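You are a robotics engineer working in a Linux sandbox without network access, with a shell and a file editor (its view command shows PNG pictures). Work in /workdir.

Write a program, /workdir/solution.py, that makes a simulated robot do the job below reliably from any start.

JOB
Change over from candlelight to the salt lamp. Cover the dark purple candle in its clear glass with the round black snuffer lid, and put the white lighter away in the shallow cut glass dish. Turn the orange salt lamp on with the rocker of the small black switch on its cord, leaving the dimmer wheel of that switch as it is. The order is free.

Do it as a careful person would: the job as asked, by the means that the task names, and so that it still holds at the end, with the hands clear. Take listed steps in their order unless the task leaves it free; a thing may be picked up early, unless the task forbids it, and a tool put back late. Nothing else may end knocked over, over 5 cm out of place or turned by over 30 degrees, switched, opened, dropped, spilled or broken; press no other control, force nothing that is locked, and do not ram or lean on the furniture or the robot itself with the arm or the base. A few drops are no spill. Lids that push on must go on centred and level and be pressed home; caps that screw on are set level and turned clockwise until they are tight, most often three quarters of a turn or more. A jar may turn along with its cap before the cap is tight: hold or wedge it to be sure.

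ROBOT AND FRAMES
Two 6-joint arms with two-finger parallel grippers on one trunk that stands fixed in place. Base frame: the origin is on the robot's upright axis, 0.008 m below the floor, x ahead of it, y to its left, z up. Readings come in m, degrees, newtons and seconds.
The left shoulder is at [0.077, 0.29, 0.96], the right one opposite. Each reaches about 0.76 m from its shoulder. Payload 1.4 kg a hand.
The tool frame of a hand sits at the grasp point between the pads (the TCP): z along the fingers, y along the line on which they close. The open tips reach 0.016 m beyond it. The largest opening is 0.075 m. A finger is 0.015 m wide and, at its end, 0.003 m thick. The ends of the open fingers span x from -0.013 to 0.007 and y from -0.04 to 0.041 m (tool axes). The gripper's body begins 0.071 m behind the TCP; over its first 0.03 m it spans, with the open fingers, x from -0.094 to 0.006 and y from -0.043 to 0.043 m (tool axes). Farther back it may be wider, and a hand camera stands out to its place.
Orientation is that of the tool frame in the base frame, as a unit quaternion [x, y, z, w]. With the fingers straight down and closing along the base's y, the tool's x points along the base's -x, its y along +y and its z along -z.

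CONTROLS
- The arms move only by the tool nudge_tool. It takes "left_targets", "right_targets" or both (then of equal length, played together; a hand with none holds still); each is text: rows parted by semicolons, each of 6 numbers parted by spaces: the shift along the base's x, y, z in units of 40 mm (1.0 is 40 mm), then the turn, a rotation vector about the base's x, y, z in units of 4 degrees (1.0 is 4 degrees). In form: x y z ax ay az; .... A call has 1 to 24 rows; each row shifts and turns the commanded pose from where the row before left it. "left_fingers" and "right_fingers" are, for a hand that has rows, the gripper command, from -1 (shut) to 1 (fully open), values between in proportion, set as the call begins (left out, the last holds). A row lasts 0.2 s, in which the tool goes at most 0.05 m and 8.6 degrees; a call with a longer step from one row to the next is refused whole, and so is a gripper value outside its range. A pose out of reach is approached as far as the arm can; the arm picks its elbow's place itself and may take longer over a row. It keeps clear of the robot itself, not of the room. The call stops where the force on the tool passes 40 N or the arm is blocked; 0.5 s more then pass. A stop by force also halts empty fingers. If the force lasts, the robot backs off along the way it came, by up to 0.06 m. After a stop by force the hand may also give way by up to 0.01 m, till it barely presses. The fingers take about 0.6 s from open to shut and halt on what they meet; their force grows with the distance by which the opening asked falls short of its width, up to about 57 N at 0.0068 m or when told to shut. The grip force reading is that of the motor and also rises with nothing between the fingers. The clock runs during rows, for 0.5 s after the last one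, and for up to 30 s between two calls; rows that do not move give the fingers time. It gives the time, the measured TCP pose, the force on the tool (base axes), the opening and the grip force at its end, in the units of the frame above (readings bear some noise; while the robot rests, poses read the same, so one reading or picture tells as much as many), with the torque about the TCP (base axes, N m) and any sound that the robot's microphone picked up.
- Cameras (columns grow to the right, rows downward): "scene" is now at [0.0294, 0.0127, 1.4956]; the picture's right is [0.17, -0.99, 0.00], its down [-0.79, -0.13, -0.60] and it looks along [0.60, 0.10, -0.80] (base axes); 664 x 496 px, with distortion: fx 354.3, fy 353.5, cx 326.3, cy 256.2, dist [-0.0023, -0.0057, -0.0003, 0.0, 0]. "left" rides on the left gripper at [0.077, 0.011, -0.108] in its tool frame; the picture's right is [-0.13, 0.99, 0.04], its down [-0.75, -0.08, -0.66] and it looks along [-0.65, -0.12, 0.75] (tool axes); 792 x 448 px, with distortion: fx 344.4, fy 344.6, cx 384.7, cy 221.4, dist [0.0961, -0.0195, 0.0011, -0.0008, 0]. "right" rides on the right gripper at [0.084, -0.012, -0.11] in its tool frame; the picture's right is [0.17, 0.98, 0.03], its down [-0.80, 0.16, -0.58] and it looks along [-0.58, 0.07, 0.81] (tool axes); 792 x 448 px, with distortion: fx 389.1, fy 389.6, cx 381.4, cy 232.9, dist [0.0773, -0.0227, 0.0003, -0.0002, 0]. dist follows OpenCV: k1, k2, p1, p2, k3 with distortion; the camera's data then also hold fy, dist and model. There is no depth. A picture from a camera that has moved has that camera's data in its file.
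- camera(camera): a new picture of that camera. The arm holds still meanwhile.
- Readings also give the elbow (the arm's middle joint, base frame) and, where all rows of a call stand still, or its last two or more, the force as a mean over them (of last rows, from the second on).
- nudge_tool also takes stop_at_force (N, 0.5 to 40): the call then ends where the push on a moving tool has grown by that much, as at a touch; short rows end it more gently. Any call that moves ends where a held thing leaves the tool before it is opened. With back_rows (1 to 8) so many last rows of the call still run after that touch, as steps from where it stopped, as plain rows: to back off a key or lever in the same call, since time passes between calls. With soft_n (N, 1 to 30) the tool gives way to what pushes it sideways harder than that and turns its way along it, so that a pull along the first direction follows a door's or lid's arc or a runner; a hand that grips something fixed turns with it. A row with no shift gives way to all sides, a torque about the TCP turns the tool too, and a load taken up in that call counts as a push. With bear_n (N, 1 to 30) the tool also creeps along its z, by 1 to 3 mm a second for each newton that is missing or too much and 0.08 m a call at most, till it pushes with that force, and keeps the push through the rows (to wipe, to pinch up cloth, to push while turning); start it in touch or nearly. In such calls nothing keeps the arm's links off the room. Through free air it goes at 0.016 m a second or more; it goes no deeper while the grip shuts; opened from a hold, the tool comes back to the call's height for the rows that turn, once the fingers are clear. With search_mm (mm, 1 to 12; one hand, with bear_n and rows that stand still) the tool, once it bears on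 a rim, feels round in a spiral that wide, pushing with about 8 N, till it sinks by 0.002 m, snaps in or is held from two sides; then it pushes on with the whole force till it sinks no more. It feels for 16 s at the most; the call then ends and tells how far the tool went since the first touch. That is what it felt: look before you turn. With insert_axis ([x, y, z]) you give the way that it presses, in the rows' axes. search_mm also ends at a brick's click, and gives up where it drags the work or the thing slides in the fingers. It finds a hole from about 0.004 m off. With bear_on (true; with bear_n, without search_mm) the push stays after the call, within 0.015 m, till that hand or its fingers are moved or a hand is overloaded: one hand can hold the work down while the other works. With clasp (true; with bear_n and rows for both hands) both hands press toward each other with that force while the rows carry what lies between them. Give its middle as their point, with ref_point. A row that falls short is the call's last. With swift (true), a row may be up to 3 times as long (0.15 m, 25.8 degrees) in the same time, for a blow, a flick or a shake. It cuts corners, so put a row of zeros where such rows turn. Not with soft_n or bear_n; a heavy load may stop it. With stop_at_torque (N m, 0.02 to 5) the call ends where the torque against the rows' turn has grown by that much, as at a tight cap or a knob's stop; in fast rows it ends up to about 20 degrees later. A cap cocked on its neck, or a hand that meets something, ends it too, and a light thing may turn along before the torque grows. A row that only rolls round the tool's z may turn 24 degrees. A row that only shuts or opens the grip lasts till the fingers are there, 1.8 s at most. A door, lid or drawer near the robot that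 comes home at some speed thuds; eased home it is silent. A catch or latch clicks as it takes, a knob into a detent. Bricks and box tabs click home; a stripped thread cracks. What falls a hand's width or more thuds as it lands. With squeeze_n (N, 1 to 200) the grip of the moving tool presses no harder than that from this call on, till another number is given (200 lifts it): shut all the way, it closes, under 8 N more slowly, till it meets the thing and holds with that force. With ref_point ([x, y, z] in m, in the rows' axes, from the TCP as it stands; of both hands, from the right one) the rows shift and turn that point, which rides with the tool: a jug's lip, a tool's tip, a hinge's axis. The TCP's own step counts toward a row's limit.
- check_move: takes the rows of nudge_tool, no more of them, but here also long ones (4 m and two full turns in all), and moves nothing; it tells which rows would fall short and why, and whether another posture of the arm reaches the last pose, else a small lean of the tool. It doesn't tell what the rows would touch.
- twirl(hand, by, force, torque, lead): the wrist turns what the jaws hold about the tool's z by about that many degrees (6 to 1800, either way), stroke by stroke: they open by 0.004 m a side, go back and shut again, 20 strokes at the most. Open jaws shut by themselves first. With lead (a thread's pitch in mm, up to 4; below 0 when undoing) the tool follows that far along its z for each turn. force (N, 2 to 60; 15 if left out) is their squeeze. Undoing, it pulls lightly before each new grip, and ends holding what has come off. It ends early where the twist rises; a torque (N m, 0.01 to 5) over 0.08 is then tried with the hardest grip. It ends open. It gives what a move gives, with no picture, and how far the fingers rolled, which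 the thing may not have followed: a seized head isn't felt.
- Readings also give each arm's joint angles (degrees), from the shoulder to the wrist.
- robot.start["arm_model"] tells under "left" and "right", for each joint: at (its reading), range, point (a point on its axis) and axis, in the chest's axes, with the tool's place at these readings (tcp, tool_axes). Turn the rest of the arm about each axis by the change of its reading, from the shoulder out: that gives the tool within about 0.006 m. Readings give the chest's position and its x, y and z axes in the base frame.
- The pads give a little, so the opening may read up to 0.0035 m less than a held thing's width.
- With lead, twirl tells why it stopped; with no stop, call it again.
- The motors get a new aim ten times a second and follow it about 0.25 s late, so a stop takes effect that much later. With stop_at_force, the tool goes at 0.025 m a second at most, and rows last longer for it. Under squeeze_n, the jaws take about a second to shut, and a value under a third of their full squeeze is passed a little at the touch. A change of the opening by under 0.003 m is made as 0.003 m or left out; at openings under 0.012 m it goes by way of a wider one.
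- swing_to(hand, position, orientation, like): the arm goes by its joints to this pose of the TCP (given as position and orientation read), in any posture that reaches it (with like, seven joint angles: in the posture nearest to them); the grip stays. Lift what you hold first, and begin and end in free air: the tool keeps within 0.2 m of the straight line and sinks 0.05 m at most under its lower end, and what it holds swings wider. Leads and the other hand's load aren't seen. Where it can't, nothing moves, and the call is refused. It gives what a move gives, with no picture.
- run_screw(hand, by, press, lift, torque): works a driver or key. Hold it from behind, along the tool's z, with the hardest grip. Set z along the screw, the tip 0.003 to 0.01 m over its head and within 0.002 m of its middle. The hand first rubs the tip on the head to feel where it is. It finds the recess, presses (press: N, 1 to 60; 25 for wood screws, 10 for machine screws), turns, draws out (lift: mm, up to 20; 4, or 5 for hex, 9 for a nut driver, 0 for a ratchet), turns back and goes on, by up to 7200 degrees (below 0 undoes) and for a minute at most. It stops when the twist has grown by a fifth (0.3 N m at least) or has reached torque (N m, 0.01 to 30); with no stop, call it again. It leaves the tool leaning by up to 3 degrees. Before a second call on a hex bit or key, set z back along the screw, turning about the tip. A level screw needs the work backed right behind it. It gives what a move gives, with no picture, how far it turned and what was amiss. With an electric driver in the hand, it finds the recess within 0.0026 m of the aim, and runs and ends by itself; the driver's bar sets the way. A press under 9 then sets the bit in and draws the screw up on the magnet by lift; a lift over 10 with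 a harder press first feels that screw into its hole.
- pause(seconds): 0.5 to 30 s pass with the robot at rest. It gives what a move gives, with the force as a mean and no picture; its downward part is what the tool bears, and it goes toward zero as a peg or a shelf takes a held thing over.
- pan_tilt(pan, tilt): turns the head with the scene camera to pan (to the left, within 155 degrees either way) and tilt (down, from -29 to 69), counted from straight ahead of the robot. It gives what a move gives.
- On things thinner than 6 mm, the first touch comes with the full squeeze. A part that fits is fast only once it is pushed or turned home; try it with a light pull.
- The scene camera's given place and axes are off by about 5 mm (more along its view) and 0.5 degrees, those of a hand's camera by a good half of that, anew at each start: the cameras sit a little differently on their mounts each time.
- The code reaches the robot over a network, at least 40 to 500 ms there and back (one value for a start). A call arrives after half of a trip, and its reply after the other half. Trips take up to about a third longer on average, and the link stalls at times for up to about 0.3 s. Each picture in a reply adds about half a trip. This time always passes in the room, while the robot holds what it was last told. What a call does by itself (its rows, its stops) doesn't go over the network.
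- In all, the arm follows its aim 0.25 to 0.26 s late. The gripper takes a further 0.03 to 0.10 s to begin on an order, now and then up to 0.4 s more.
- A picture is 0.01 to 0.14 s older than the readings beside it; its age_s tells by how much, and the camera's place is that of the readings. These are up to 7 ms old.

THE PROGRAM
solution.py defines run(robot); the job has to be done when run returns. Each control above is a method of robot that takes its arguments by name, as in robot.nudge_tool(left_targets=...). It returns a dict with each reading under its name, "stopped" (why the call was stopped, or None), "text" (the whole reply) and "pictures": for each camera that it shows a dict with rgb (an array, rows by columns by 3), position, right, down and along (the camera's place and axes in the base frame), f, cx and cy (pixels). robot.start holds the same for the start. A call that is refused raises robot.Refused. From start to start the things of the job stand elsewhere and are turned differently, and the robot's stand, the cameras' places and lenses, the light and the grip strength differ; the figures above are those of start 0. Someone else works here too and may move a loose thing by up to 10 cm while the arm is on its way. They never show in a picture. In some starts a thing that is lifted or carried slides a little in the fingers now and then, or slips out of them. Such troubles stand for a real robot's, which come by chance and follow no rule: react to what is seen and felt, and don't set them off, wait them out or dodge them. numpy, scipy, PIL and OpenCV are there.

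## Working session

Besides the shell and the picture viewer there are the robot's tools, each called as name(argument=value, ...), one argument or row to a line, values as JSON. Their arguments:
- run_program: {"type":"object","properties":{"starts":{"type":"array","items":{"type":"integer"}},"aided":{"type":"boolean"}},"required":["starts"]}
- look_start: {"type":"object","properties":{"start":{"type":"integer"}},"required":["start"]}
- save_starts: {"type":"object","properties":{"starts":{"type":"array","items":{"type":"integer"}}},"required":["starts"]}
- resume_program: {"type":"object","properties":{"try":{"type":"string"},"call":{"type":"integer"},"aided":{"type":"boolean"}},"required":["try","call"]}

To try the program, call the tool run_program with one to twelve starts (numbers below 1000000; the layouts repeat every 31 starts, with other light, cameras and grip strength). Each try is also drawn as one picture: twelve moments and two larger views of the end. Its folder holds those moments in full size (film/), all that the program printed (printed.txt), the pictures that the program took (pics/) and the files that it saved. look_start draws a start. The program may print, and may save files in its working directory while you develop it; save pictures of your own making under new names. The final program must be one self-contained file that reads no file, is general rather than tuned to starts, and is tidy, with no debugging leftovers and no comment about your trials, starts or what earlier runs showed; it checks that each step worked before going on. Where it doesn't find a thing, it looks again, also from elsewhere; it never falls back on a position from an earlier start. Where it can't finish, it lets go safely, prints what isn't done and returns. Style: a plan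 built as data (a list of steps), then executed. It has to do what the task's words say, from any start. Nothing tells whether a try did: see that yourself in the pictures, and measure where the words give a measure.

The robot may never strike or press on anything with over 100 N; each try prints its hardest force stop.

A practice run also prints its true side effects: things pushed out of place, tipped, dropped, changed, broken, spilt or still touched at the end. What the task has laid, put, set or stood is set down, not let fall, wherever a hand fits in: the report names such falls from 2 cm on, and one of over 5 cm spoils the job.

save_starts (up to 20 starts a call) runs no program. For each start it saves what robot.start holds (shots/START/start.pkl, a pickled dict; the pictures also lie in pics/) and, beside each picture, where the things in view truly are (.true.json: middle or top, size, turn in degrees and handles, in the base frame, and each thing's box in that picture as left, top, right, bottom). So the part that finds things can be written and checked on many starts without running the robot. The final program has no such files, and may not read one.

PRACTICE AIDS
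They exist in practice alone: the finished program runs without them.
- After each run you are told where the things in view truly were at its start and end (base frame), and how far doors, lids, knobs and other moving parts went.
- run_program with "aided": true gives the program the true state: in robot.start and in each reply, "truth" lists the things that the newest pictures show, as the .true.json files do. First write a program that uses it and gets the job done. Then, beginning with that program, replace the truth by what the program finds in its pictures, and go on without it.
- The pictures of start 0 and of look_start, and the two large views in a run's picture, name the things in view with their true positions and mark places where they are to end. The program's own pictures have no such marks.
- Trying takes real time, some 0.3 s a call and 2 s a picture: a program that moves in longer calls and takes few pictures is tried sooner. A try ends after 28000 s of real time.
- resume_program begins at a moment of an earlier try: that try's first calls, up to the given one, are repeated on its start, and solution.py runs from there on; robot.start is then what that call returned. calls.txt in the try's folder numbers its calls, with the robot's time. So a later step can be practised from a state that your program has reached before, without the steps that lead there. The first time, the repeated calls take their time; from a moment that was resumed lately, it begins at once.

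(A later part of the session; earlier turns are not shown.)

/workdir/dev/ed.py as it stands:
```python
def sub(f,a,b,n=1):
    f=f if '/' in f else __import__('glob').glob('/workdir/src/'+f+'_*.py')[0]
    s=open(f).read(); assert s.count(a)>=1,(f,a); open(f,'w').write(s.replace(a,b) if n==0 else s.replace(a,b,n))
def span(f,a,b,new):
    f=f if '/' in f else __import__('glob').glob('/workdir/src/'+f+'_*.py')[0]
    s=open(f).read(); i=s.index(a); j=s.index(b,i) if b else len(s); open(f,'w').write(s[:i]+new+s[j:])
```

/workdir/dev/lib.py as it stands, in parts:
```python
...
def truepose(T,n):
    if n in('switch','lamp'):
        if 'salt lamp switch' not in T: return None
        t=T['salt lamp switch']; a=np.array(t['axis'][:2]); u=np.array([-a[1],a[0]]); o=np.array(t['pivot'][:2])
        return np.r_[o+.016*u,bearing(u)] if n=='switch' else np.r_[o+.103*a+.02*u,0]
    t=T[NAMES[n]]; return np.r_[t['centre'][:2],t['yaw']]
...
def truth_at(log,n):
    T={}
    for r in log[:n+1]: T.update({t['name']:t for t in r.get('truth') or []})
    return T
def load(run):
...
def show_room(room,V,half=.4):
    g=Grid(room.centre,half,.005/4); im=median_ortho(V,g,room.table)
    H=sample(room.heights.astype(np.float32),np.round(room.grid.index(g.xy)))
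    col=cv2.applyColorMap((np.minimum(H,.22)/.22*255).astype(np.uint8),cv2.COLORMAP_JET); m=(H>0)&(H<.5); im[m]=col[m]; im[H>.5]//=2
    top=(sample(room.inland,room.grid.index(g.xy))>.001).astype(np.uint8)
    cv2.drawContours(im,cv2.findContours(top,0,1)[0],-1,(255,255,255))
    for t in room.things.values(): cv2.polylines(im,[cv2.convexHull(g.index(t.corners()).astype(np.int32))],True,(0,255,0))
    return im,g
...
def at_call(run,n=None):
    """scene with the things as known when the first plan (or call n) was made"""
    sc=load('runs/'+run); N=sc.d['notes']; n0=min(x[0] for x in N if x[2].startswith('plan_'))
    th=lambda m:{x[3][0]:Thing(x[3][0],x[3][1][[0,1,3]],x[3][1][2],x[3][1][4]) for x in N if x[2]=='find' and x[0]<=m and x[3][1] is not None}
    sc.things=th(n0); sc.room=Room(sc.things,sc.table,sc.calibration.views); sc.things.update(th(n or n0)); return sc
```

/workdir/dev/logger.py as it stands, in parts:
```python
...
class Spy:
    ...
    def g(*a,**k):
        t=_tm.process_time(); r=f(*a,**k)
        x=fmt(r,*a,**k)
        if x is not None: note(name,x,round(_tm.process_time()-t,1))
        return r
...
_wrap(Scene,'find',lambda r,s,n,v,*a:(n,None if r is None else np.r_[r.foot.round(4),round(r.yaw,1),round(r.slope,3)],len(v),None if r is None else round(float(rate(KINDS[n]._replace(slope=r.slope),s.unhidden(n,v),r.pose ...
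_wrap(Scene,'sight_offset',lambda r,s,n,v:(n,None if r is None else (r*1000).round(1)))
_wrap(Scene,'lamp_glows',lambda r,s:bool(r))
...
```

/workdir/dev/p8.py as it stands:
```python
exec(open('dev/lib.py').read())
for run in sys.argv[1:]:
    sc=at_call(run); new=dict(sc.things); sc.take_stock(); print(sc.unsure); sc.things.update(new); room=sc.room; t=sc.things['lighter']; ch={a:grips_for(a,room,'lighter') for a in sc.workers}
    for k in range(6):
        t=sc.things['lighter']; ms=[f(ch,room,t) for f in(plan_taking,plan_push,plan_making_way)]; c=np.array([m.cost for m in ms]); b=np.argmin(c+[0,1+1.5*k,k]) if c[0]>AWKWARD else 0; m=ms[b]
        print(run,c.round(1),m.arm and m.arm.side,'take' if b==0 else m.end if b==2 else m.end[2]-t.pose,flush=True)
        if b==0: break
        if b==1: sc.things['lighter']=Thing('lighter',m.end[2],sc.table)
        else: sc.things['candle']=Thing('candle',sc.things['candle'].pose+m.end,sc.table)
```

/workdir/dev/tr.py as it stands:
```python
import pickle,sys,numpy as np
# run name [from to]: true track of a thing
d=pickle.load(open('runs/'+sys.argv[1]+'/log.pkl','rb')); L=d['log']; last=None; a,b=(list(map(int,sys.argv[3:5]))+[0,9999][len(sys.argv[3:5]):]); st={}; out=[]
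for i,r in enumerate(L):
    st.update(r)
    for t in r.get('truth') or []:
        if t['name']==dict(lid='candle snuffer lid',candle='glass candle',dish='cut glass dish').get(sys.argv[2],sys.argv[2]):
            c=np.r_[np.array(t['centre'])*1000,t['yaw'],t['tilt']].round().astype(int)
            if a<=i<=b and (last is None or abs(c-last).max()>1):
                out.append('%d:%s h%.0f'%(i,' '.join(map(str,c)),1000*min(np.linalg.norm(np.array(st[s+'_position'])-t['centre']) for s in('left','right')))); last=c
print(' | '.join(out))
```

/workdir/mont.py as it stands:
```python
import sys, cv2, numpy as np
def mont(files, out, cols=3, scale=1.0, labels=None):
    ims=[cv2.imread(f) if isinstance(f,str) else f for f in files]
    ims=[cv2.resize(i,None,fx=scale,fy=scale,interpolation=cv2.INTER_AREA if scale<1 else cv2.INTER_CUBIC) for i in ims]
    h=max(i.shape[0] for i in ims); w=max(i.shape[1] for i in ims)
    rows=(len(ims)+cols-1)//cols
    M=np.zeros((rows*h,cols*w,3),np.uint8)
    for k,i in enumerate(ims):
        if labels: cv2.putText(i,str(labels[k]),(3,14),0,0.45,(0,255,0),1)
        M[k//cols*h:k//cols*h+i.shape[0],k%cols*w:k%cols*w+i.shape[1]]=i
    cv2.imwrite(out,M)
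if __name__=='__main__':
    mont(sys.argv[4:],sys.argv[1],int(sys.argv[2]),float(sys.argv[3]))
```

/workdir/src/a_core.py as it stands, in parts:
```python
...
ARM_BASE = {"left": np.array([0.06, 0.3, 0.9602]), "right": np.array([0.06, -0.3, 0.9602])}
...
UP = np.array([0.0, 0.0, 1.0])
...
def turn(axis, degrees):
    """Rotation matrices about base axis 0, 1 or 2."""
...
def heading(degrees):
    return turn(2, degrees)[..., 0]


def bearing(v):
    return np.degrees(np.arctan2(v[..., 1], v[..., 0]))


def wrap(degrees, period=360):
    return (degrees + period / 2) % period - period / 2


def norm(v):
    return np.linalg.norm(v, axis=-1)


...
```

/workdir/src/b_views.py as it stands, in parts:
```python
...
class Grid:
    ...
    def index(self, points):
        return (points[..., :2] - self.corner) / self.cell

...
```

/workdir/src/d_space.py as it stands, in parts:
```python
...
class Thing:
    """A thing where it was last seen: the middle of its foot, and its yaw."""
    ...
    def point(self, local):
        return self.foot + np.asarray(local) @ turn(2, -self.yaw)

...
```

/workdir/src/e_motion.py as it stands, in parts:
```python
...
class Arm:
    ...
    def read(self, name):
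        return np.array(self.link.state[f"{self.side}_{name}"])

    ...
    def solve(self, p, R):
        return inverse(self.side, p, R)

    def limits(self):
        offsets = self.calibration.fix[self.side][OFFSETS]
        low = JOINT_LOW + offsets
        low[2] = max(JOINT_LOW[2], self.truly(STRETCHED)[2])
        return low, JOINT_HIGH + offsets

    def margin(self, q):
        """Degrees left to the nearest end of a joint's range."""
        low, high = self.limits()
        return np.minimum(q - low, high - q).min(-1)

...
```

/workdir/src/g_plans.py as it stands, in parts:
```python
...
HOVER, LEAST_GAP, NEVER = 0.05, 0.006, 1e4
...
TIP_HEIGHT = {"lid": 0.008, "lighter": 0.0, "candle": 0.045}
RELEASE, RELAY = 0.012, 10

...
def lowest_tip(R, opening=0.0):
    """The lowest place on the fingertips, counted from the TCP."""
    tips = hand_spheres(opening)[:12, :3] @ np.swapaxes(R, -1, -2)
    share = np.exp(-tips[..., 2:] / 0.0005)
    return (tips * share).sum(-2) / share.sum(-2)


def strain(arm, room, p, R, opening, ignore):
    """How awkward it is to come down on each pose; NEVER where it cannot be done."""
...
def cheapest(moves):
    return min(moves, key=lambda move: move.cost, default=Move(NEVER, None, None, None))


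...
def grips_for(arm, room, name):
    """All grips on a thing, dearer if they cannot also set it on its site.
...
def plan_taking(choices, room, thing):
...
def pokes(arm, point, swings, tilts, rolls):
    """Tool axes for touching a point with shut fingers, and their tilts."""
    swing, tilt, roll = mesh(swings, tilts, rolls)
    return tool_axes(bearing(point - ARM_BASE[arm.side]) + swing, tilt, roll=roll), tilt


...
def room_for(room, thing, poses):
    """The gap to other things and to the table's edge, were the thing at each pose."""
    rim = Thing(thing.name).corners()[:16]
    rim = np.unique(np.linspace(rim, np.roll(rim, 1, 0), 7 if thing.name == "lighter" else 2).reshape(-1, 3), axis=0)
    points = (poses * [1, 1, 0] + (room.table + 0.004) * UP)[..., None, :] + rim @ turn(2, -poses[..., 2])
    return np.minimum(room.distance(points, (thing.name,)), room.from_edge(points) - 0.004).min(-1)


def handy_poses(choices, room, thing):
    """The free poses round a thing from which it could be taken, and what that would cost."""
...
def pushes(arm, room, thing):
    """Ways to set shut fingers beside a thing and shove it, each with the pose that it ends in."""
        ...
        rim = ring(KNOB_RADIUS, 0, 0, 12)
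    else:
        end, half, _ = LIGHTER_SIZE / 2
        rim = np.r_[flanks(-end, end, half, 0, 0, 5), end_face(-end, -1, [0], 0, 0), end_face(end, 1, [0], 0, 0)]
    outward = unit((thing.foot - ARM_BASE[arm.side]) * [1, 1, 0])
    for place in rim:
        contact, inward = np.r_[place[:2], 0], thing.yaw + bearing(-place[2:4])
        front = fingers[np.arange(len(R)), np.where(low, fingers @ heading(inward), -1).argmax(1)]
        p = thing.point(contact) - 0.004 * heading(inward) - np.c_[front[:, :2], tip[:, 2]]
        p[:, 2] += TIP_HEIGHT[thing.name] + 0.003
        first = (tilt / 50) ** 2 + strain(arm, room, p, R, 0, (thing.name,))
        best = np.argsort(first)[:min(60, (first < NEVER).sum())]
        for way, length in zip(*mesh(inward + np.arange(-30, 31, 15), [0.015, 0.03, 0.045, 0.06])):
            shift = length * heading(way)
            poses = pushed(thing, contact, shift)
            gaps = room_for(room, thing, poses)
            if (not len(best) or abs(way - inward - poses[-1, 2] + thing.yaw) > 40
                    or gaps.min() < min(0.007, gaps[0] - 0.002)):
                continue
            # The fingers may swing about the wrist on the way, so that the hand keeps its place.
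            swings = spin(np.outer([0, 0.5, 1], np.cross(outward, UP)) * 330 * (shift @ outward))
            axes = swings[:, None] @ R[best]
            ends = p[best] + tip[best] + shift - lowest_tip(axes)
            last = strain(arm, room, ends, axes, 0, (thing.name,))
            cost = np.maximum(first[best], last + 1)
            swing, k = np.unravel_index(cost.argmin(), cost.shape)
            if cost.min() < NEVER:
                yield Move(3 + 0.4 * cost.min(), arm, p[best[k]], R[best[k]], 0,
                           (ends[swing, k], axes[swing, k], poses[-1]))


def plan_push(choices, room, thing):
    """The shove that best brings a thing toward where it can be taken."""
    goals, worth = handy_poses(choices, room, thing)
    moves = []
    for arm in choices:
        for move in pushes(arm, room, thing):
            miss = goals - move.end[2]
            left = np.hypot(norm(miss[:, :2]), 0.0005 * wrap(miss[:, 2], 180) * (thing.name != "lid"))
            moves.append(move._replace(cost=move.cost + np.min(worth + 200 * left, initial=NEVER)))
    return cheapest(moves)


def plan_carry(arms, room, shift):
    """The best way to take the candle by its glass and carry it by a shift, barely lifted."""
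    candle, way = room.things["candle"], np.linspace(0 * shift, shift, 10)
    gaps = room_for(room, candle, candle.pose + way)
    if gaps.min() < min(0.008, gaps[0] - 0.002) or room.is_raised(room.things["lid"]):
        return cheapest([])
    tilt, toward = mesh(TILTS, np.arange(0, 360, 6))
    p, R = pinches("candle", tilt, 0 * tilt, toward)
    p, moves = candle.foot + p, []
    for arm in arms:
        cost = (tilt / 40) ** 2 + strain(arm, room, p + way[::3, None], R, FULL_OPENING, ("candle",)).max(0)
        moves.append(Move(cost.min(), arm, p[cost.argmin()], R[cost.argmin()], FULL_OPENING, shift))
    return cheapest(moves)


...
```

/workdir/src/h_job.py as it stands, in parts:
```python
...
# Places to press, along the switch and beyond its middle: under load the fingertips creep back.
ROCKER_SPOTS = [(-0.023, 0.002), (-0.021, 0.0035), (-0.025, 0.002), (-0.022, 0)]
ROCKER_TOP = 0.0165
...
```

```bash
cd /workdir && python3 dev/brief.py '036_*'; python3 dev/brief.py '035_start181'; python3 dev/brief.py '035_start168'
```

```text
== 036_start166 L11 160 calls 614MB: v21 lam s0.75 h0|54 take l c1 t27|grip21.8|67 set l c0 t18|v30 lig s0.93 h18 e[0 -1]{d13 z13 t10}|dark|89 press r c2 t36|lit|112 take l c4 t4|v40 lig None|v43 lig s0.88 h18 e[-1 0]{d13 z13 t10}|grip16.0|133 set l c4 t4|v49 lid s0.86 h76 e[-1 1]{d1 z52 t0}|lit
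== 036_start187 L1 213 calls 494MB: v8 lam s0.69 h1|v11 lam s0.66 h0|v11 lam s0.66 h-0|31 take r c6 t18|v13 lig None|v14 lig None|v17 lig s0.95 h-0 e[-1 -0]{d161 z-5 t0}|41 SETBACK the lighter is no longer where it was|42 take r c12 t44|42 push r c7 t46|42 way r c13 t1|v24 lig s0.95 h-0 e[0 -0]{d129 z-5 t0}|66 take r c3 t36|v26 can None|v29 can None|v33 can s0.94 h-0 e[1 0]|v36 can s0.78 h-0 e[-2 -1]|grip21.6|102 set r c0 t25|v42 lig s0.91 h18 e[0 -1]{d13 z13 t10}|dark|127 press r c3 t34|dark|152 press r c3 t38|lit|175 take r c4 t4|grip16.0|187 set r c4 t5|v65 lid s0.82 h76 e[1 0]{d1 z51 t0}|lit
== 036_start205 L19 129 calls 494MB: v8 lam s0.66 h2|v11 lam s0.61 h-0|v11 lam s0.61 h-0|30 take r c3 t24|grip21.8|43 set r c0 t13|v20 lig s0.93 h18 e[1 1]{d13 z13 t10}|dark|68 press r c2 t36|lit|90 take r c3 t1|grip16.0|103 set r c4 t2|v38 lid s0.84 h76 e[1 2]{d1 z51 t0}|lit
== 036_start213 L27 296 calls 495MB: 30 take l c1 t8|44 SETBACK the fingers do not hold the lighter|v15 lig None|v18 lig s0.98 h-0 e[-0 -1]{d134 z-6 t0}|54 take l c4 t1|grip21.8|68 set l c0 t8|v26 lig s0.80 h18 e[0 3]{d14 z13 t10}|dark|104 press l c3 t36|dark|130 press l c3 t34|dark|156 press l c3 t36|dark|181 press l c3 t32|dark|208 take l c3 t4|grip15.7|220 set l c3 t4|v59 lid s0.94 h76 e[1 1]{d2 z51 t0}|dark|247 press l c3 t34|v64 swi [4 -3 3]|dark|270 press l c4 t32|lit
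== 036_start215 L29 132 calls 494MB: 31 take l c5 t22|grip21.7|45 set l c0 t13|v20 lig s0.83 h18 e[-0 1]{d15 z13 t10}|dark|69 press l c4 t38|lit|92 take l c4 t11|grip15.7|104 set l c3 t12|v37 lid s0.89 h76 e[1 1]{d1 z51 t0}|lit
== 035_start181 L26 517 calls 647MB: v21 lam s0.72 h-0|v21 can None|v21 lam s0.72 h0|v21 can None|62 take NONE|62 push r c24 t54|62 push r c17 t54|62 way NONE|v26 lig None|v30 lig s0.97 h0 e[1 -0]{d134 z-5 t0}|v34 lig s0.94 h0 e[-0 -0]{d135 z-5 t0}|94 take NONE|94 push r c24 t58|94 push r c18 t58|94 way NONE|v35 lig None|v39 lig s0.95 h0 e[-0 -1]{d135 z-5 t0}|v43 lig s0.93 h0 e[1 0]{d136 z-5 t0}|123 take NONE|123 push r c25 t58|123 push r c18 t58|123 way r c26 t50|grip56.6|v49 can s0.89 h0 e[1 -0]|152 take NONE|152 push r c19 t58|152 push r c18 t58|152 way r c25 t52|v55 lig s0.97 h0 e[0 0]{d137 z-5 t0}|174 take NONE|174 push r c18 t58|174 push r c18 t58|174 way r c25 t52|v61 lig s0.96 h0 e[0 -0]{d137 z-5 t0}|195 take NONE|195 push r c19 t58|195 push r c18 t58|195 way r c25 t52|v62 lig None|v66 lig s0.98 h0 e[1 -1]{d137 z-5 t0}|v70 lig s0.90 h0 e[-0 -0]{d141 z-5 t0}|225 take NONE|225 push r c18 t58|225 push r c18 t54|225 way
== 035_start168 L13 250 calls 618MB: 53 take r c2 t40|grip21.8|70 set r c0 t50|v30 lig s0.63 h18 e[-1 -1]{d16 z13 t10}|dark|91 press r c3 t50|v36 lig None|v39 lig s0.91 h22 e[-1 -4]{d16 z13 t10}|lit|120 take r c5 t48|grip15.5|132 set r c4 t48|v45 can None|v49 can s0.84 h0 e[-3 1]|v53 lid s0.88 h76 e[-0 0]{d2 z51 t0}|160 take l c1 t24|grip22.1|174 set l c0 t33|v58 lid None|v61 lid s0.67 h76 e[-2 -1]{d2 z51 t0}|v65 lig s0.87 h22 e[-2 -2]{d12 z13 t10}|203 take l c1 t24|grip21.8|216 set l c0 t34|v69 lid None|v72 lid s0.64 h76 e[-0 -2]{d2 z51 t0}|v76 lig s0.93 h18 e[-1 -2]{d15 z13 t10}|lit
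```

```bash
cd /workdir && cat dev/t56.py; python3 dev/t56.py 036_start213 036_start187 2>&1 | tail -40
```

```text
exec(open('dev/lib.py').read())
# press attempts: tip track in the true switch frame (mm)
for run in [r for a in sys.argv[1:] for r in sorted(glob.glob('runs/'+a)) if glob.glob(r+'/log.pkl')]:
    d=pickle.load(open(run+'/log.pkl','rb')); L=d['log']; N=d['notes']
    for k,n in enumerate(N):
        if n[2]!='plan_press' or n[3]=='NONE': continue
        T=truth_at(L,len(L)); tz=T['cord switch']['centre'][2]-.007; sw=Thing('switch',truepose(T,'switch'),tz); s='left' if n[3]['side']=='l' else 'right'
        out=[]; prev=None
        for m in N[k+1:]:
            if m[2]=='lamp_glows': break
            if m[2]=='follow':
                if prev is not None and abs(m[3][1]-prev).max()<1e-4:
                    j,sg=np.array(L[m[0]][s+'_joint angles']),1 if s=='right' else -1
                    q=np.array([sg*j[0],j[1],j[3],j[4],sg*(90-j[5]),sg*j[6]]); p,R=forward(s,true_joints(s,q,d['fix'][s]))
                    out.append('%s%s'%(((p+lowest_tip(R)-sw.foot)@turn(2,sw.yaw)*1000).round().astype(int),'C' if L[m[0]].get('heard') else ''))
                prev=m[3][1]
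        print(run[5:],'t%d r%d'%(n[3]['tilt'],n[3]['q'][5]),'dir',(R[:,2]@turn(2,sw.yaw)).round(1)[:2] if out else '',len(out)-1,' '.join((out[:1]+out[1:-1][-3:])).replace('  ',' '))
036_start213 t36 r56 dir [-0.6 -0.1] 7 [-29 -1 14] [-29 -1  9] [-28 -1  8] [-28 -1  6]
036_start213 t34 r56 dir [-0.6 -0.1] 8 [-26 -1 14] [-26 -3  8] [-25 -2  6] [-25 -2  5]
036_start213 t36 r56 dir [-0.6 -0.1] 7 [-29  0 13] [-29  2  8] [-28  1  7] [-27  1  5]
036_start213 t32 r47 dir [-0.5 -0.1] 8 [-27  2 14] [-26  3  7] [-26  2  7] [-25  1  5]
036_start213 t34 r56 dir [-0.6 -0.1] 5 [-30  2 12] [-29  3 10] [-29  3  9] [-29  4  8]
036_start213 t32 r56 dir [-0.5 -0.1] 6 [-24  0 17] [-24 -1 14] [-24 -1 14] [-24 -1 10]C
036_start187 t34 r66 dir [-0.5 -0.2] 9 [-26 -2 17] [-27  2 11] [-26  3  9] [-25  4  7]
036_start187 t38 r65 dir [-0.5 -0.3] 7 [-23 -4 19] [-24 -2 17] [-24 -1 16] [-24  1 12]C
```

```bash
cd /workdir && cat > dev/t57.py <<'E'
exec(open('dev/lib.py').read())
for run in [r for a in sys.argv[1:] for r in sorted(glob.glob('runs/'+a)) if glob.glob(r+'/log.pkl')]:
    d=pickle.load(open(run+'/log.pkl','rb')); L=d['log']; N=d['notes']
    if 'switch' not in d['things']: continue
    out=[]
    for k,n in enumerate(N):
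        if n[2]=='plan_press' and n[3]!='NONE':
            T=truth_at(L,n[0]); sw=Thing('switch',truepose(T,'switch'),truth_at(L,len(L))['cord switch']['centre'][2]-.007)
            pose,z=d['things']['switch']; e=(np.r_[pose[:2],z]-sw.foot)@turn(2,sw.yaw)*1000
            if not out: out.append('surv %s yaw%.0f'%(e.round().astype(int),wrap(pose[2]-sw.yaw)))
            o=[m for m in N[k:] if m[2]=='sight_offset' and m[3][0]=='switch'][:1]; lit=[m[3] for m in N[k:] if m[2]=='lamp_glows'][:1]
            out.append('%s%s'%(None if not o or o[0][3][1] is None else (o[0][3][1]@turn(2,sw.yaw)).round().astype(int),'L' if lit and lit[0] else '-'))
    print(run[5:],'L%d'%(int(run.split('start')[1])%31),' '.join(out).replace('  ',' '))
E
python3 dev/t57.py '036_*' '035_*' '033_*'; python3 dev/t56.py '035_*' '033_*' 036_start166 036_start205 036_start215; ls runs/036_start213/film; grep -n "" runs/036_start213/calls.txt | sed -n '108,128p' | cut -c1-90
```

```text
036_start166 L11 surv [0 1 0] yaw0 [0 1 0]L
036_start187 L1 surv [1 0 1] yaw1 [-1 0 1]- [0 0 0]L
036_start205 L19 surv [ 1 -1 0] yaw-0 [0 1 0]L
036_start213 L27 surv [-2 1 -2] yaw0 [ 0 -1 0]- [ 1 0 -1]- [1 1 0]- [1 1 0]- [-3 3 3]- [ 4 2 -2]L
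036_start215 L29 surv [-1 -1 -1] yaw1 [0 0 0]L
035_start166 L11 
035_start168 L13 surv [0 1 0] yaw-1 [0 0 0]L
035_start176 L21 surv [ 0 1 -1] yaw-1 [ 0 -1 0]L
035_start177 L22 surv [0 1 0] yaw0 [-1 2 0]- [ 2 -1 -1]L
035_start181 L26 surv [-1 1 -1] yaw-1 [0 1 0]L
033_start140 L16 surv [ 1 1 -1] yaw-2 [ 1 -1 -1]L
033_start150 L26 surv [ 1 2 -2] yaw-1 None- [ 2 2 -2]- [0 1 0]L
033_start154 L30 surv [0 1 2] yaw-2 [-1 1 1]- [ 1 -1 -1]- [-1 0 1]- [ 1 -2 -1]L
033_start158 L3 surv [0 2 0] yaw-1 [0 1 0]L
035_start168 t50 r65 dir [-0.6 -0.5] 4 [-24  0 17] [-24  0 15] [-23  0 14] [-23  1  9]C
035_start176 t38 r75 dir [-0.6 -0.3] 4 [-26 -3 16] [-25 -2 15] [-26 -2 13] [-25  0 10]C
035_start177 t48 r75 dir [-0.6 -0.5] 6 [-26  1 18] [-27  2 11] [-27  3 10] [-27  5  8]
035_start177 t48 r75 dir [-0.6 -0.5] 6 [-22 -5 18] [-23 -4 14] [-22 -4 14] [-22 -2 10]C
035_start181 t50 r55 dir [-0.6 -0.5] 3 [-25  0 17] [-24  1 15] [-24  1 13]C
033_start140 t38 r96 dir [-0.4 -0.4] 5 [-20 -1 17] [-20 -1 14] [-21 -1 13] [-21  0 10]C
033_start150 t52 r-36 dir [-0.4 -0.7] 3 [-20 -1 16] [-18 -3 14] [-15 -4 13]
033_start150 t52 r-44 dir [-0.3 -0.7] 3 [-14  0 15] [-13  0 13] [-8 -1 11]
033_start150 t42 r95 dir [-0.6 -0.3] 6 [-19  3 15] [-19  3 13] [-18  4 12] [-18  5  9]C
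033_start154 t58 r74 dir [-0.7 -0.5] 5 [-28  3 20] [-28  5 16] [-28  8 12] [-27  8 11]
033_start154 t58 r74 dir [-0.6 -0.6] 8 [-22 -3 21] [-17  4 14] [-17  5 13] [-16  5 13]
033_start154 t56 r84 dir [-0.6 -0.5] 6 [-27  6 20] [-26  8 12] [-25  8 12] [-24  9 10]
033_start154 t58 r74 dir [-0.7 -0.5] 5 [-25 -3 20] [-25 -2 16] [-24 -2 15] [-25 -1 12]C
033_start158 t42 r66 dir [-0.5 -0.4] 4 [-24  3 16] [-23  3 15] [-23  3 14] [-24  4 11]C
036_start166 t36 r86 dir [-0.5 -0.4] 4 [-21 -1 17] [-22 -1 16] [-22 -1 16] [-23  0 13]C
036_start205 t36 r66 dir [-0.5 -0.3] 5 [-23 -1 17] [-23  0 16] [-23  1 15] [-23  1 12]C
036_start215 t38 r66 dir [-0.6 -0.1] 5 [-28 -3 15] [-27 -3 13] [-27 -3 12] [-27 -3  8]C
00_0s.png
01_49s.png
02_101s.png
03_167s.png
04_206s.png
05_262s.png
06_317s.png
07_331s.png
08_380s.png
09_410s.png
10_447s.png
11_455s.png
108:108 184.9 s camera
109:109 185.0 s camera
110:110 186.0 s nudge_tool
111:111 187.0 s nudge_tool
112:112 188.2 s nudge_tool
113:113 189.1 s nudge_tool
114:114 190.1 s nudge_tool
115:115 191.1 s nudge_tool
116:116 192.0 s nudge_tool
117:117 193.4 s nudge_tool
118:118 194.8 s nudge_tool
119:119 196.1 s nudge_tool
120:120 197.5 s nudge_tool
121:121 198.8 s nudge_tool
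122:122 200.2 s nudge_tool
123:123 201.8 s nudge_tool
124:124 204.6 s nudge_tool
125:125 206.1 s nudge_tool
126:126 206.2 s camera
127:127 206.2 s camera
128:128 211.7 s nudge_tool
```

```bash
cd /workdir && python3 - <<'E'
exec(open('/workdir/dev/ed.py').read())
sub('h','ROCKER_SPOTS = [(-0.023, 0.002), (-0.021, 0.0035), (-0.025, 0.002), (-0.022, 0)]','''ROCKER_SPOTS = [(-0.021, 0.002), (-0.0185, 0.002), (-0.0235, 0.0035), (-0.02, -0.001),
                (-0.017, 0.003), (-0.025, 0.001)]''')
E
cat > dev/t58.py <<'E'
exec(open('dev/lib.py').read())
ims=[]
for run in sys.argv[1:]:
    sc=at_call(run); im,g=show_room(sc.room,sc.calibration.views,.3)
    for a in sc.workers:
        for r in(.6,.65,.7,.75): cv2.polylines(im,[g.index(ARM_BASE[a.side]+r*heading(np.arange(-90,90,2.))).astype(np.int32)],False,(255,0,0) if a.side=='left' else (0,0,255))
    ims.append(im); print({n:t.pose.round(3) for n,t in sc.things.items()},{a.side:norm((sc.things['lighter'].foot-ARM_BASE[a.side])[:2]).round(3) for a in sc.workers})
cv2.imwrite('tmp.png',np.hstack(ims))
E
python3 dev/t58.py 033_start150 035_start181; python3 dev/brief.py 033_start150; python3 dev/tr.py 033_start150 lighter | tail -20
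```

```text
{'lamp': array([ 0.809, -0.175,  0.   ]), 'candle': array([ 0.593, -0.087,  0.   ]), 'lid': array([ 0.517, -0.005,  0.   ]), 'dish': array([ 0.631,  0.044, 42.5  ]), 'lighter': array([  0.732,  -0.042, 298.5  ]), 'switch': array([  0.736,  -0.24 , 132.4  ])} {'left': np.float64(0.754), 'right': np.float64(0.72)}
{'lamp': array([ 0.813, -0.175,  0.   ]), 'candle': array([ 0.682, -0.114,  0.   ]), 'lid': array([ 0.518, -0.005,  0.   ]), 'dish': array([ 0.631,  0.044, 42.1  ]), 'lighter': array([  0.734,  -0.042, 298.4  ]), 'switch': array([  0.738,  -0.241, 133.1  ])} {'left': np.float64(0.755), 'right': np.float64(0.721)}
== 033_start150 L26 328 calls 684MB: v21 can None|v28 can None|82 take NONE|82 push NONE|82 way NONE|82 SETBACK the lighter is out of reach|v40 lig s0.95 h-0 e[-1 1]{d134 z-5 t0}|90 take NONE|90 push NONE|90 way NONE|90 SETBACK the lighter is out of reach|v44 lig s0.96 h-0 e[-0 1]{d134 z-5 t0}|98 take NONE|98 push NONE|98 way NONE|98 SETBACK the lighter is out of reach|v48 lig s0.95 h-0 e[0 1]{d134 z-5 t0}|106 take NONE|106 push NONE|106 way NONE|106 SETBACK the lighter is out of reach|v52 lig s0.93 h-0 e[-1 1]{d134 z-5 t0}|114 take NONE|114 push NONE|114 way NONE|114 SETBACK the lighter is out of reach|v56 lig s0.95 h-0 e[-1 -0]{d134 z-5 t0}|122 take NONE|122 push NONE|122 way NONE|122 SETBACK the lighter is out of reach|v60 lig s0.90 h-0 e[-0 -1]{d134 z-5 t0}|131 take NONE|131 push NONE|131 way NONE|131 SETBACK the lighter is out of reach|v64 lig s0.91 h-0 e[-2 -1]{d134 z-5 t0}|139 take NONE|139 push NONE|139 way NONE|139
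0:733 -41 759 -61 0 h513
```

View /workdir/tmp.png

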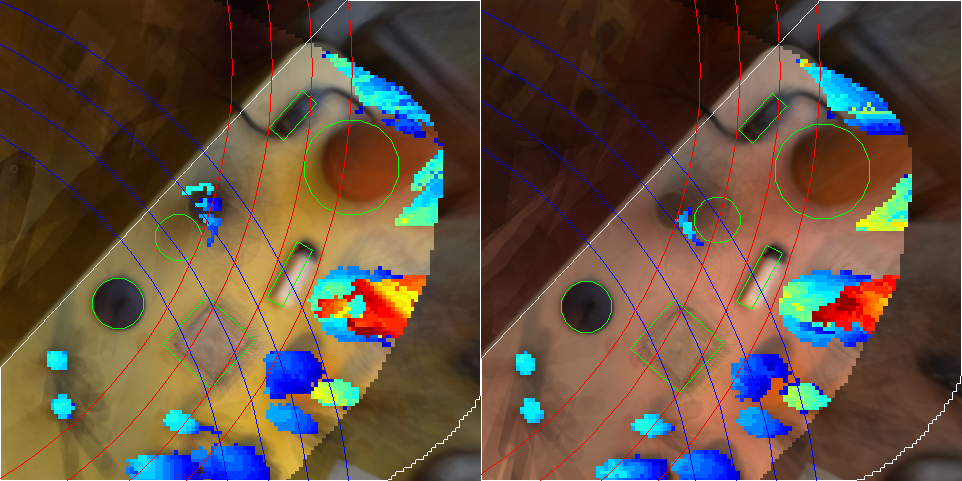

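```bash
cd /workdir && cat > dev/p9.py <<'E'
exec(open('dev/lib.py').read())
for run in sys.argv[1:]:
    sc=at_call(run); room=sc.room; t=sc.things['lighter']
    sc.things['candle']=Thing('candle',[.57,-.06,0],sc.table)
    t0=time.time(); ch={a:grips_for(a,room,'lighter') for a in sc.workers}; print('grips',time.time()-t0)
    t0=time.time(); goals,worth=handy_poses(ch,room,t); print('handy',time.time()-t0,len(goals))
    d=goals-t.pose
    for yaw in np.unique(d[:,2].round()):
        m=np.flatnonzero((d[:,2].round()==yaw)); m=m[np.argsort(norm(d[m,:2]))][:7]
        print(yaw,' '.join('(%d %d c%d)'%(*(d[i,:2]*1000).round(),worth[i]) for i in m))
    for a in sc.workers:
        t0=time.time(); ms=list(pushes(a,room,t)); print(a.side,len(ms),time.time()-t0)
        for m in ms:
            e=m.end[2]-t.pose
            if abs(e[2])>15 or norm(e[:2])>.025:
                c=plan_taking(ch,room,Thing('lighter',m.end[2],sc.table)).cost
                print('  ',((m.position+lowest_tip(m.axes)-t.foot)@turn(2,t.yaw)*1000).round()[:2],(e*[1000,1000,1]).round(),round(m.cost,1),round(c))
E
python3 dev/p9.py 035_start181 | head -70
```

```text
grips 0.6044611930847168
handy 1.335071325302124 164
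-90.0 (0 -75 c9) (15 -75 c10) (-30 -75 c13) (-15 -90 c10) (-30 -105 c7) (-45 -105 c7) (-60 -105 c10)
-72.0 (-30 15 c10) (-30 -60 c14) (-45 -60 c10) (-15 -75 c10) (-30 -75 c10) (-45 -75 c11) (0 -90 c13)
-54.0 (-45 -30 c12) (-45 -45 c10) (-45 -60 c10) (-45 -75 c13) (-60 -75 c11) (-15 -105 c11) (-60 -90 c10)
-36.0 (-45 -30 c12) (-45 -45 c10) (-45 -60 c12) (-15 -75 c15) (-45 -75 c12) (-30 -90 c12) (-60 -75 c11)
-18.0 (-45 0 c15) (-45 15 c14) (-60 -105 c13) (-60 -120 c11) (-60 -135 c12) (-180 105 c8) (-180 135 c8)
0.0 (-30 15 c14) (-30 30 c12) (-45 -135 c11) (-60 -135 c11) (-105 -105 c14) (-120 -90 c11) (-75 -135 c11)
18.0 (-45 0 c13) (-45 -15 c11) (-60 0 c8) (-45 -90 c12) (-30 -105 c13) (-30 -120 c11) (-45 -120 c11)
36.0 (-15 -45 c13) (-30 -75 c11) (-30 -105 c12) (-30 -120 c12) (-75 -120 c13) (-45 -135 c10) (-60 -135 c9)
54.0 (-30 15 c15) (-30 30 c13) (-15 -60 c14) (-30 -120 c10) (-45 -120 c10) (-60 -120 c11) (-90 -105 c9)
72.0 (-15 -45 c12) (15 -45 c11) (-30 45 c11) (-30 -60 c14) (-30 -75 c10) (-30 -105 c9) (-45 -105 c12)
left 0 0.3824889659881592
right 9 0.5390543937683105
```

```bash
cd /workdir && cat > dev/p10.py <<'E'
exec(open('dev/lib.py').read())
for run in sys.argv[1:]:
    sc=at_call(run); room=sc.room; t=sc.things['lighter']
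    sc.things['candle']=Thing('candle',[.57,-.06,0],sc.table)
    print(run,sc.table,{a.side:(a.limits()[0][2].round(1),sc.calibration.fix[a.side][:12].round(3)) for a in sc.workers})
    a=sc.workers[-1]
    for b in(15,18,21,24):
        row=[]
        for r in np.arange(.70,.761,.01):
            pt=ARM_BASE[a.side]*[1,1,0]+r*heading(b)+(sc.table+.003)*UP
            R,tilt=pokes(a,pt,np.arange(-60,61,10),np.r_[10,22,32,np.arange(40,80,3)],np.arange(-110,111,10))
            p=pt-lowest_tip(R); q=a.solve(p,R); m=a.margin(q)>0
            c=strain(a,room,p,R,0,('lighter',)); ok=c<NEVER
            row.append('%.2f:%d/%d t%s'%(r,ok.sum(),m.sum(),tilt[ok].min() if ok.any() else '-'))
        print(b,' '.join(row))
    for m in pushes(a,room,t):
        e=m.end[2]-t.pose
        print('  ',((m.position+lowest_tip(m.axes)-t.foot)@turn(2,t.yaw)*1000).round()[:2],(e*[1000,1000,1]).round(),round(m.cost,1))
    print([ (norm((t.point([x,0,0])-ARM_BASE[a.side])[:2]).round(3),bearing(t.point([x,0,0])-ARM_BASE[a.side]).round(0)) for x in(-.045,.045)],room_for(room,t,t.pose[None]))
E
python3 dev/p10.py 035_start181 033_start150
```

```text
035_start181 0.7522610058087924 {'left': (np.float64(23.0), array([-0.242,  0.003, -0.532,  2.055,  1.398, -0.16 ,  0.006, -0.001, -0.003,  0.158, -0.45 , -0.242])), 'right': (np.float64(31.9), array([ 0.627,  0.182, -0.086, -1.591,  1.077, -1.669, -0.007, -0.001, -0.001, -0.208, -0.877, -0.877]))}
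15 0.70:69/1637 t40 0.71:23/1387 t43 0.72:9/1110 t49 0.73:5/862 t49 0.74:0/561 t- 0.75:0/315 t- 0.76:0/7 t-
18 0.70:2/1637 t52 0.71:3/1387 t55 0.72:0/1110 t- 0.73:0/862 t- 0.74:0/561 t- 0.75:0/315 t- 0.76:0/7 t-
21 0.70:11/1637 t49 0.71:11/1387 t52 0.72:0/1110 t- 0.73:0/862 t- 0.74:0/561 t- 0.75:0/315 t- 0.76:0/7 t-
24 0.70:0/1637 t- 0.71:2/1387 t55 0.72:0/1110 t- 0.73:0/862 t- 0.74:0/561 t- 0.75:0/315 t- 0.76:0/7 t-
   [-14. -18.] [14. -2. -5.] 5.4
   [-14. -18.] [13.  1. -8.] 5.5
   [-14. -18.] [ 11.   4. -10.] 5.5
   [-14. -18.] [  9.   7. -11.] 5.6
   [  2. -18.] [13.  7.  0.] 5.7
   [  2. -18.] [11. 10. -2.] 5.6
   [  3. -18.] [ 8. 12. -4.] 5.0
   [ 19. -18.] [ 6. 13.  5.] 5.7
   [-49.  -1.] [  8. -12.  -4.] 5.4
[(np.float64(0.717), np.float64(25.0)), (np.float64(0.729), np.float64(17.0))] [0.0241]
033_start150 0.7512155536283655 {'left': (np.float64(23.0), array([-0.24 , -0.154, -0.613,  2.327,  1.57 , -0.38 ,  0.007, -0.002, -0.002,  0.122, -0.185, -0.24 ])), 'right': (np.float64(31.8), array([ 0.78 ,  0.447, -0.12 , -1.603,  1.408, -2.125, -0.007, -0.001, -0.   , -0.284, -0.985, -1.156]))}
15 0.70:7/1629 t46 0.71:7/1384 t43 0.72:4/1105 t49 0.73:0/859 t- 0.74:0/560 t- 0.75:0/309 t- 0.76:0/4 t-
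18 0.70:1/1629 t55 0.71:0/1384 t- 0.72:0/1105 t- 0.73:0/859 t- 0.74:0/560 t- 0.75:0/309 t- 0.76:0/4 t-
21 0.70:3/1629 t52 0.71:0/1384 t- 0.72:1/1105 t55 0.73:0/859 t- 0.74:0/560 t- 0.75:0/309 t- 0.76:0/4 t-
24 0.70:0/1629 t- 0.71:4/1384 t49 0.72:3/1105 t52 0.73:2/859 t55 0.74:0/560 t- 0.75:0/309 t- 0.76:0/4 t-
   [-50.   1.] [  4. -12.   7.] 5.2
   [-50.   1.] [  6. -13.   4.] 5.2
   [-50.   1.] [  7. -13.   0.] 5.0
   [-51.   3.] [ 14. -26.   0.] 5.4
   [-50.   1.] [  8. -12.  -4.] 5.0
   [-50.   1.] [ 16. -24.  -8.] 5.1
   [-50.   1.] [  8. -10.  -7.] 5.1
[(np.float64(0.716), np.float64(25.0)), (np.float64(0.727), np.float64(18.0))] [0.0248]
```

```bash
cd /workdir && for f in p9 p10; do sed -i 's/sc=at_call(run); room=sc.room/sc=at_call(run); sc.take_stock(); room=sc.room/' dev/$f.py; done; python3 dev/p10.py 035_start181 033_start150 | grep -v '^   \[' ; python3 dev/p9.py 035_start181 | head -70
```

```text
035_start181 0.7522610058087924 {'left': (np.float64(23.0), array([-0.242,  0.003, -0.532,  2.055,  1.398, -0.16 ,  0.006, -0.001, -0.003,  0.158, -0.45 , -0.242])), 'right': (np.float64(31.9), array([ 0.627,  0.182, -0.086, -1.591,  1.077, -1.669, -0.007, -0.001, -0.001, -0.208, -0.877, -0.877]))}
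15 0.70:295/1637 t40 0.71:232/1387 t43 0.72:168/1110 t46 0.73:112/862 t49 0.74:36/561 t55 0.75:7/315 t61 0.76:0/7 t-
18 0.70:133/1637 t40 0.71:109/1387 t43 0.72:80/1110 t46 0.73:72/862 t49 0.74:34/561 t55 0.75:6/315 t61 0.76:0/7 t-
21 0.70:66/1637 t40 0.71:55/1387 t43 0.72:38/1110 t46 0.73:26/862 t49 0.74:12/561 t55 0.75:0/315 t- 0.76:0/7 t-
24 0.70:9/1637 t46 0.71:22/1387 t43 0.72:15/1110 t49 0.73:8/862 t52 0.74:2/561 t61 0.75:0/315 t- 0.76:0/7 t-
[(np.float64(0.717), np.float64(25.0)), (np.float64(0.729), np.float64(17.0))] [0.0254]
033_start150 0.7512155536283655 {'left': (np.float64(23.0), array([-0.24 , -0.154, -0.613,  2.327,  1.57 , -0.38 ,  0.007, -0.002, -0.002,  0.122, -0.185, -0.24 ])), 'right': (np.float64(31.8), array([ 0.78 ,  0.447, -0.12 , -1.603,  1.408, -2.125, -0.007, -0.001, -0.   , -0.284, -0.985, -1.156]))}
15 0.70:289/1629 t40 0.71:228/1384 t43 0.72:163/1105 t46 0.73:97/859 t49 0.74:29/560 t55 0.75:6/309 t61 0.76:0/4 t-
18 0.70:130/1629 t40 0.71:105/1384 t43 0.72:76/1105 t46 0.73:64/859 t52 0.74:32/560 t55 0.75:5/309 t61 0.76:0/4 t-
21 0.70:66/1629 t40 0.71:55/1384 t43 0.72:38/1105 t46 0.73:24/859 t52 0.74:11/560 t55 0.75:0/309 t- 0.76:0/4 t-
24 0.70:9/1629 t46 0.71:22/1384 t43 0.72:15/1105 t49 0.73:8/859 t52 0.74:2/560 t61 0.75:0/309 t- 0.76:0/4 t-
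[(np.float64(0.716), np.float64(25.0)), (np.float64(0.727), np.float64(18.0))] [0.0242]
grips 0.5237350463867188
handy 1.9562275409698486 455
-90.0 (-15 0 c8) (-15 -15 c7) (0 -30 c8) (-30 -15 c7) (-15 -30 c6) (-30 -30 c6) (0 -45 c8)
-72.0 (-15 -15 c11) (-30 0 c8) (-30 -15 c8) (-15 -30 c10) (-30 -30 c7) (0 -45 c11) (-15 -45 c9)
-54.0 (-15 0 c12) (-15 -15 c11) (-15 15 c13) (-30 0 c13) (0 -30 c13) (-30 -15 c11) (-15 -30 c10)
-36.0 (-30 0 c14) (-30 -15 c12) (-30 -30 c11) (-45 0 c11) (-45 -15 c10) (-30 -45 c11) (-45 -30 c9)
-18.0 (-45 0 c15) (-45 15 c14) (-60 -45 c12) (-75 -30 c12) (-60 -60 c12) (-75 -45 c10) (-90 -30 c13)
0.0 (-30 30 c12) (-90 -90 c12) (-105 -75 c14) (-60 -120 c12) (-90 -105 c9) (-105 -90 c12) (-75 -120 c10)
18.0 (-45 0 c13) (-45 -15 c11) (-60 0 c8) (-30 -90 c11) (-60 -75 c11) (-75 -60 c20) (-45 -90 c10)
36.0 (-15 -45 c14) (-30 -45 c12) (-15 -60 c9) (-45 -45 c10) (-30 -60 c8) (-60 -45 c11) (-45 -60 c8)
54.0 (0 -15 c13) (-15 -15 c11) (0 -30 c12) (-30 -15 c11) (-15 -30 c9) (-30 15 c15) (15 -30 c15)
72.0 (-15 0 c14) (-15 -15 c13) (-30 0 c11) (0 -30 c15) (-30 -15 c10) (-15 -30 c12) (-30 -30 c10)
left 0 0.3437693119049072
right 42 0.5951800346374512
   [-49.  -2.] [ 12. -26.   8.] 5.1 10001
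   [-49.  -2.] [ 18. -39.  13.] 5.1 10001
   [-49.  -2.] [ 14. -26.   0.] 5.1 10001
   [-49.  -2.] [ 21. -40.   0.] 5.1 10001
   [-49.  -2.] [ 16. -24.  -8.] 5.1 10001
   [-47.  -3.] [ 22. -36. -13.] 5.4 10001
   [58.  7.] [-12.  26.   8.] 4.5 16
   [51. 12.] [-18.  39.  13.] 5.2 13
   [52.  1.] [-14.  26.   0.] 4.6 19
   [52.  9.] [-16.  24.  -8.] 4.2 10001
   [50. -0.] [-22.  36. -13.] 4.7 10001
```

```bash
cd /workdir && python3 - <<'E'
exec(open('/workdir/dev/ed.py').read())
span('g','def plan_push(choices, room, thing):','def plan_carry(','''def plan_push(choices, room, thing):
    """The shove that best brings a thing to where it can be taken, or else toward such a pose."""
    goals, worth = handy_poses(choices, room, thing)
    moves = [move for arm in choices for move in pushes(arm, room, thing)]
    rest = np.zeros(len(moves))
    for k, move in enumerate(moves):
        miss = goals - move.end[2]
        left = np.hypot(norm(miss[:, :2]), 0.0005 * wrap(miss[:, 2], 180) * (thing.name != "lid"))
        rest[k] = RELAY + np.min(worth + 200 * left, initial=NEVER)
    for k in np.argsort(rest + [move.cost for move in moves])[:60]:
        then = plan_taking(choices, room, Thing(thing.name, moves[k].end[2], room.table))
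        rest[k] = min(rest[k], 0.7 * then.cost + 0.3 * (rest[k] - RELAY))
    return cheapest(move._replace(cost=move.cost + more) for move, more in zip(moves, rest))


''')
sub('g','''        p = thing.point(contact) - 0.004 * heading(inward) - np.c_[front[:, :2], tip[:, 2]]''','''        p = thing.point(contact) - STANDOFF * heading(inward) - np.c_[front[:, :2], tip[:, 2]]''')
sub('g','''            ends = p[best] + tip[best] + shift - lowest_tip(axes)''','''            ends = p[best] + tip[best] + STANDOFF * heading(inward) + shift - lowest_tip(axes)''')
sub('g','RELEASE, RELAY = 0.012, 10','RELEASE, STANDOFF, RELAY = 0.012, 0.004, 10')
E
sed -i 's/print(run,c.round(1)/print(run,int(time.process_time()),c.round(1)/' dev/p8.py; python3 dev/p8.py 035_start181 033_start150
```

```text
{'candle'}
035_start181 23 [10001.     34.2 10000. ] right [ 0.0082  0.0121 -4.1116]
035_start181 32 [10001.  10000.     37.6] right [ 0.0346 -0.02    0.    ]
035_start181 41 [10001.     30.5    37.2] right [ 0.0028 -0.0127  6.9464]
035_start181 50 [10001.     29.8    36.1] right [ 0.0043 -0.0123  6.9464]
035_start181 59 [10001.     29.8 10000. ] right [ 0.0058 -0.0117  6.9464]
035_start181 68 [10001.     30.5    21. ] right [-0.   -0.04  0.  ]
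{'candle'}
033_start150 89 [10000.9    21.1 10000. ] right [-0.0117  0.0262  7.9912]
033_start150 101 [14.7 28.8 21.3] left take
```

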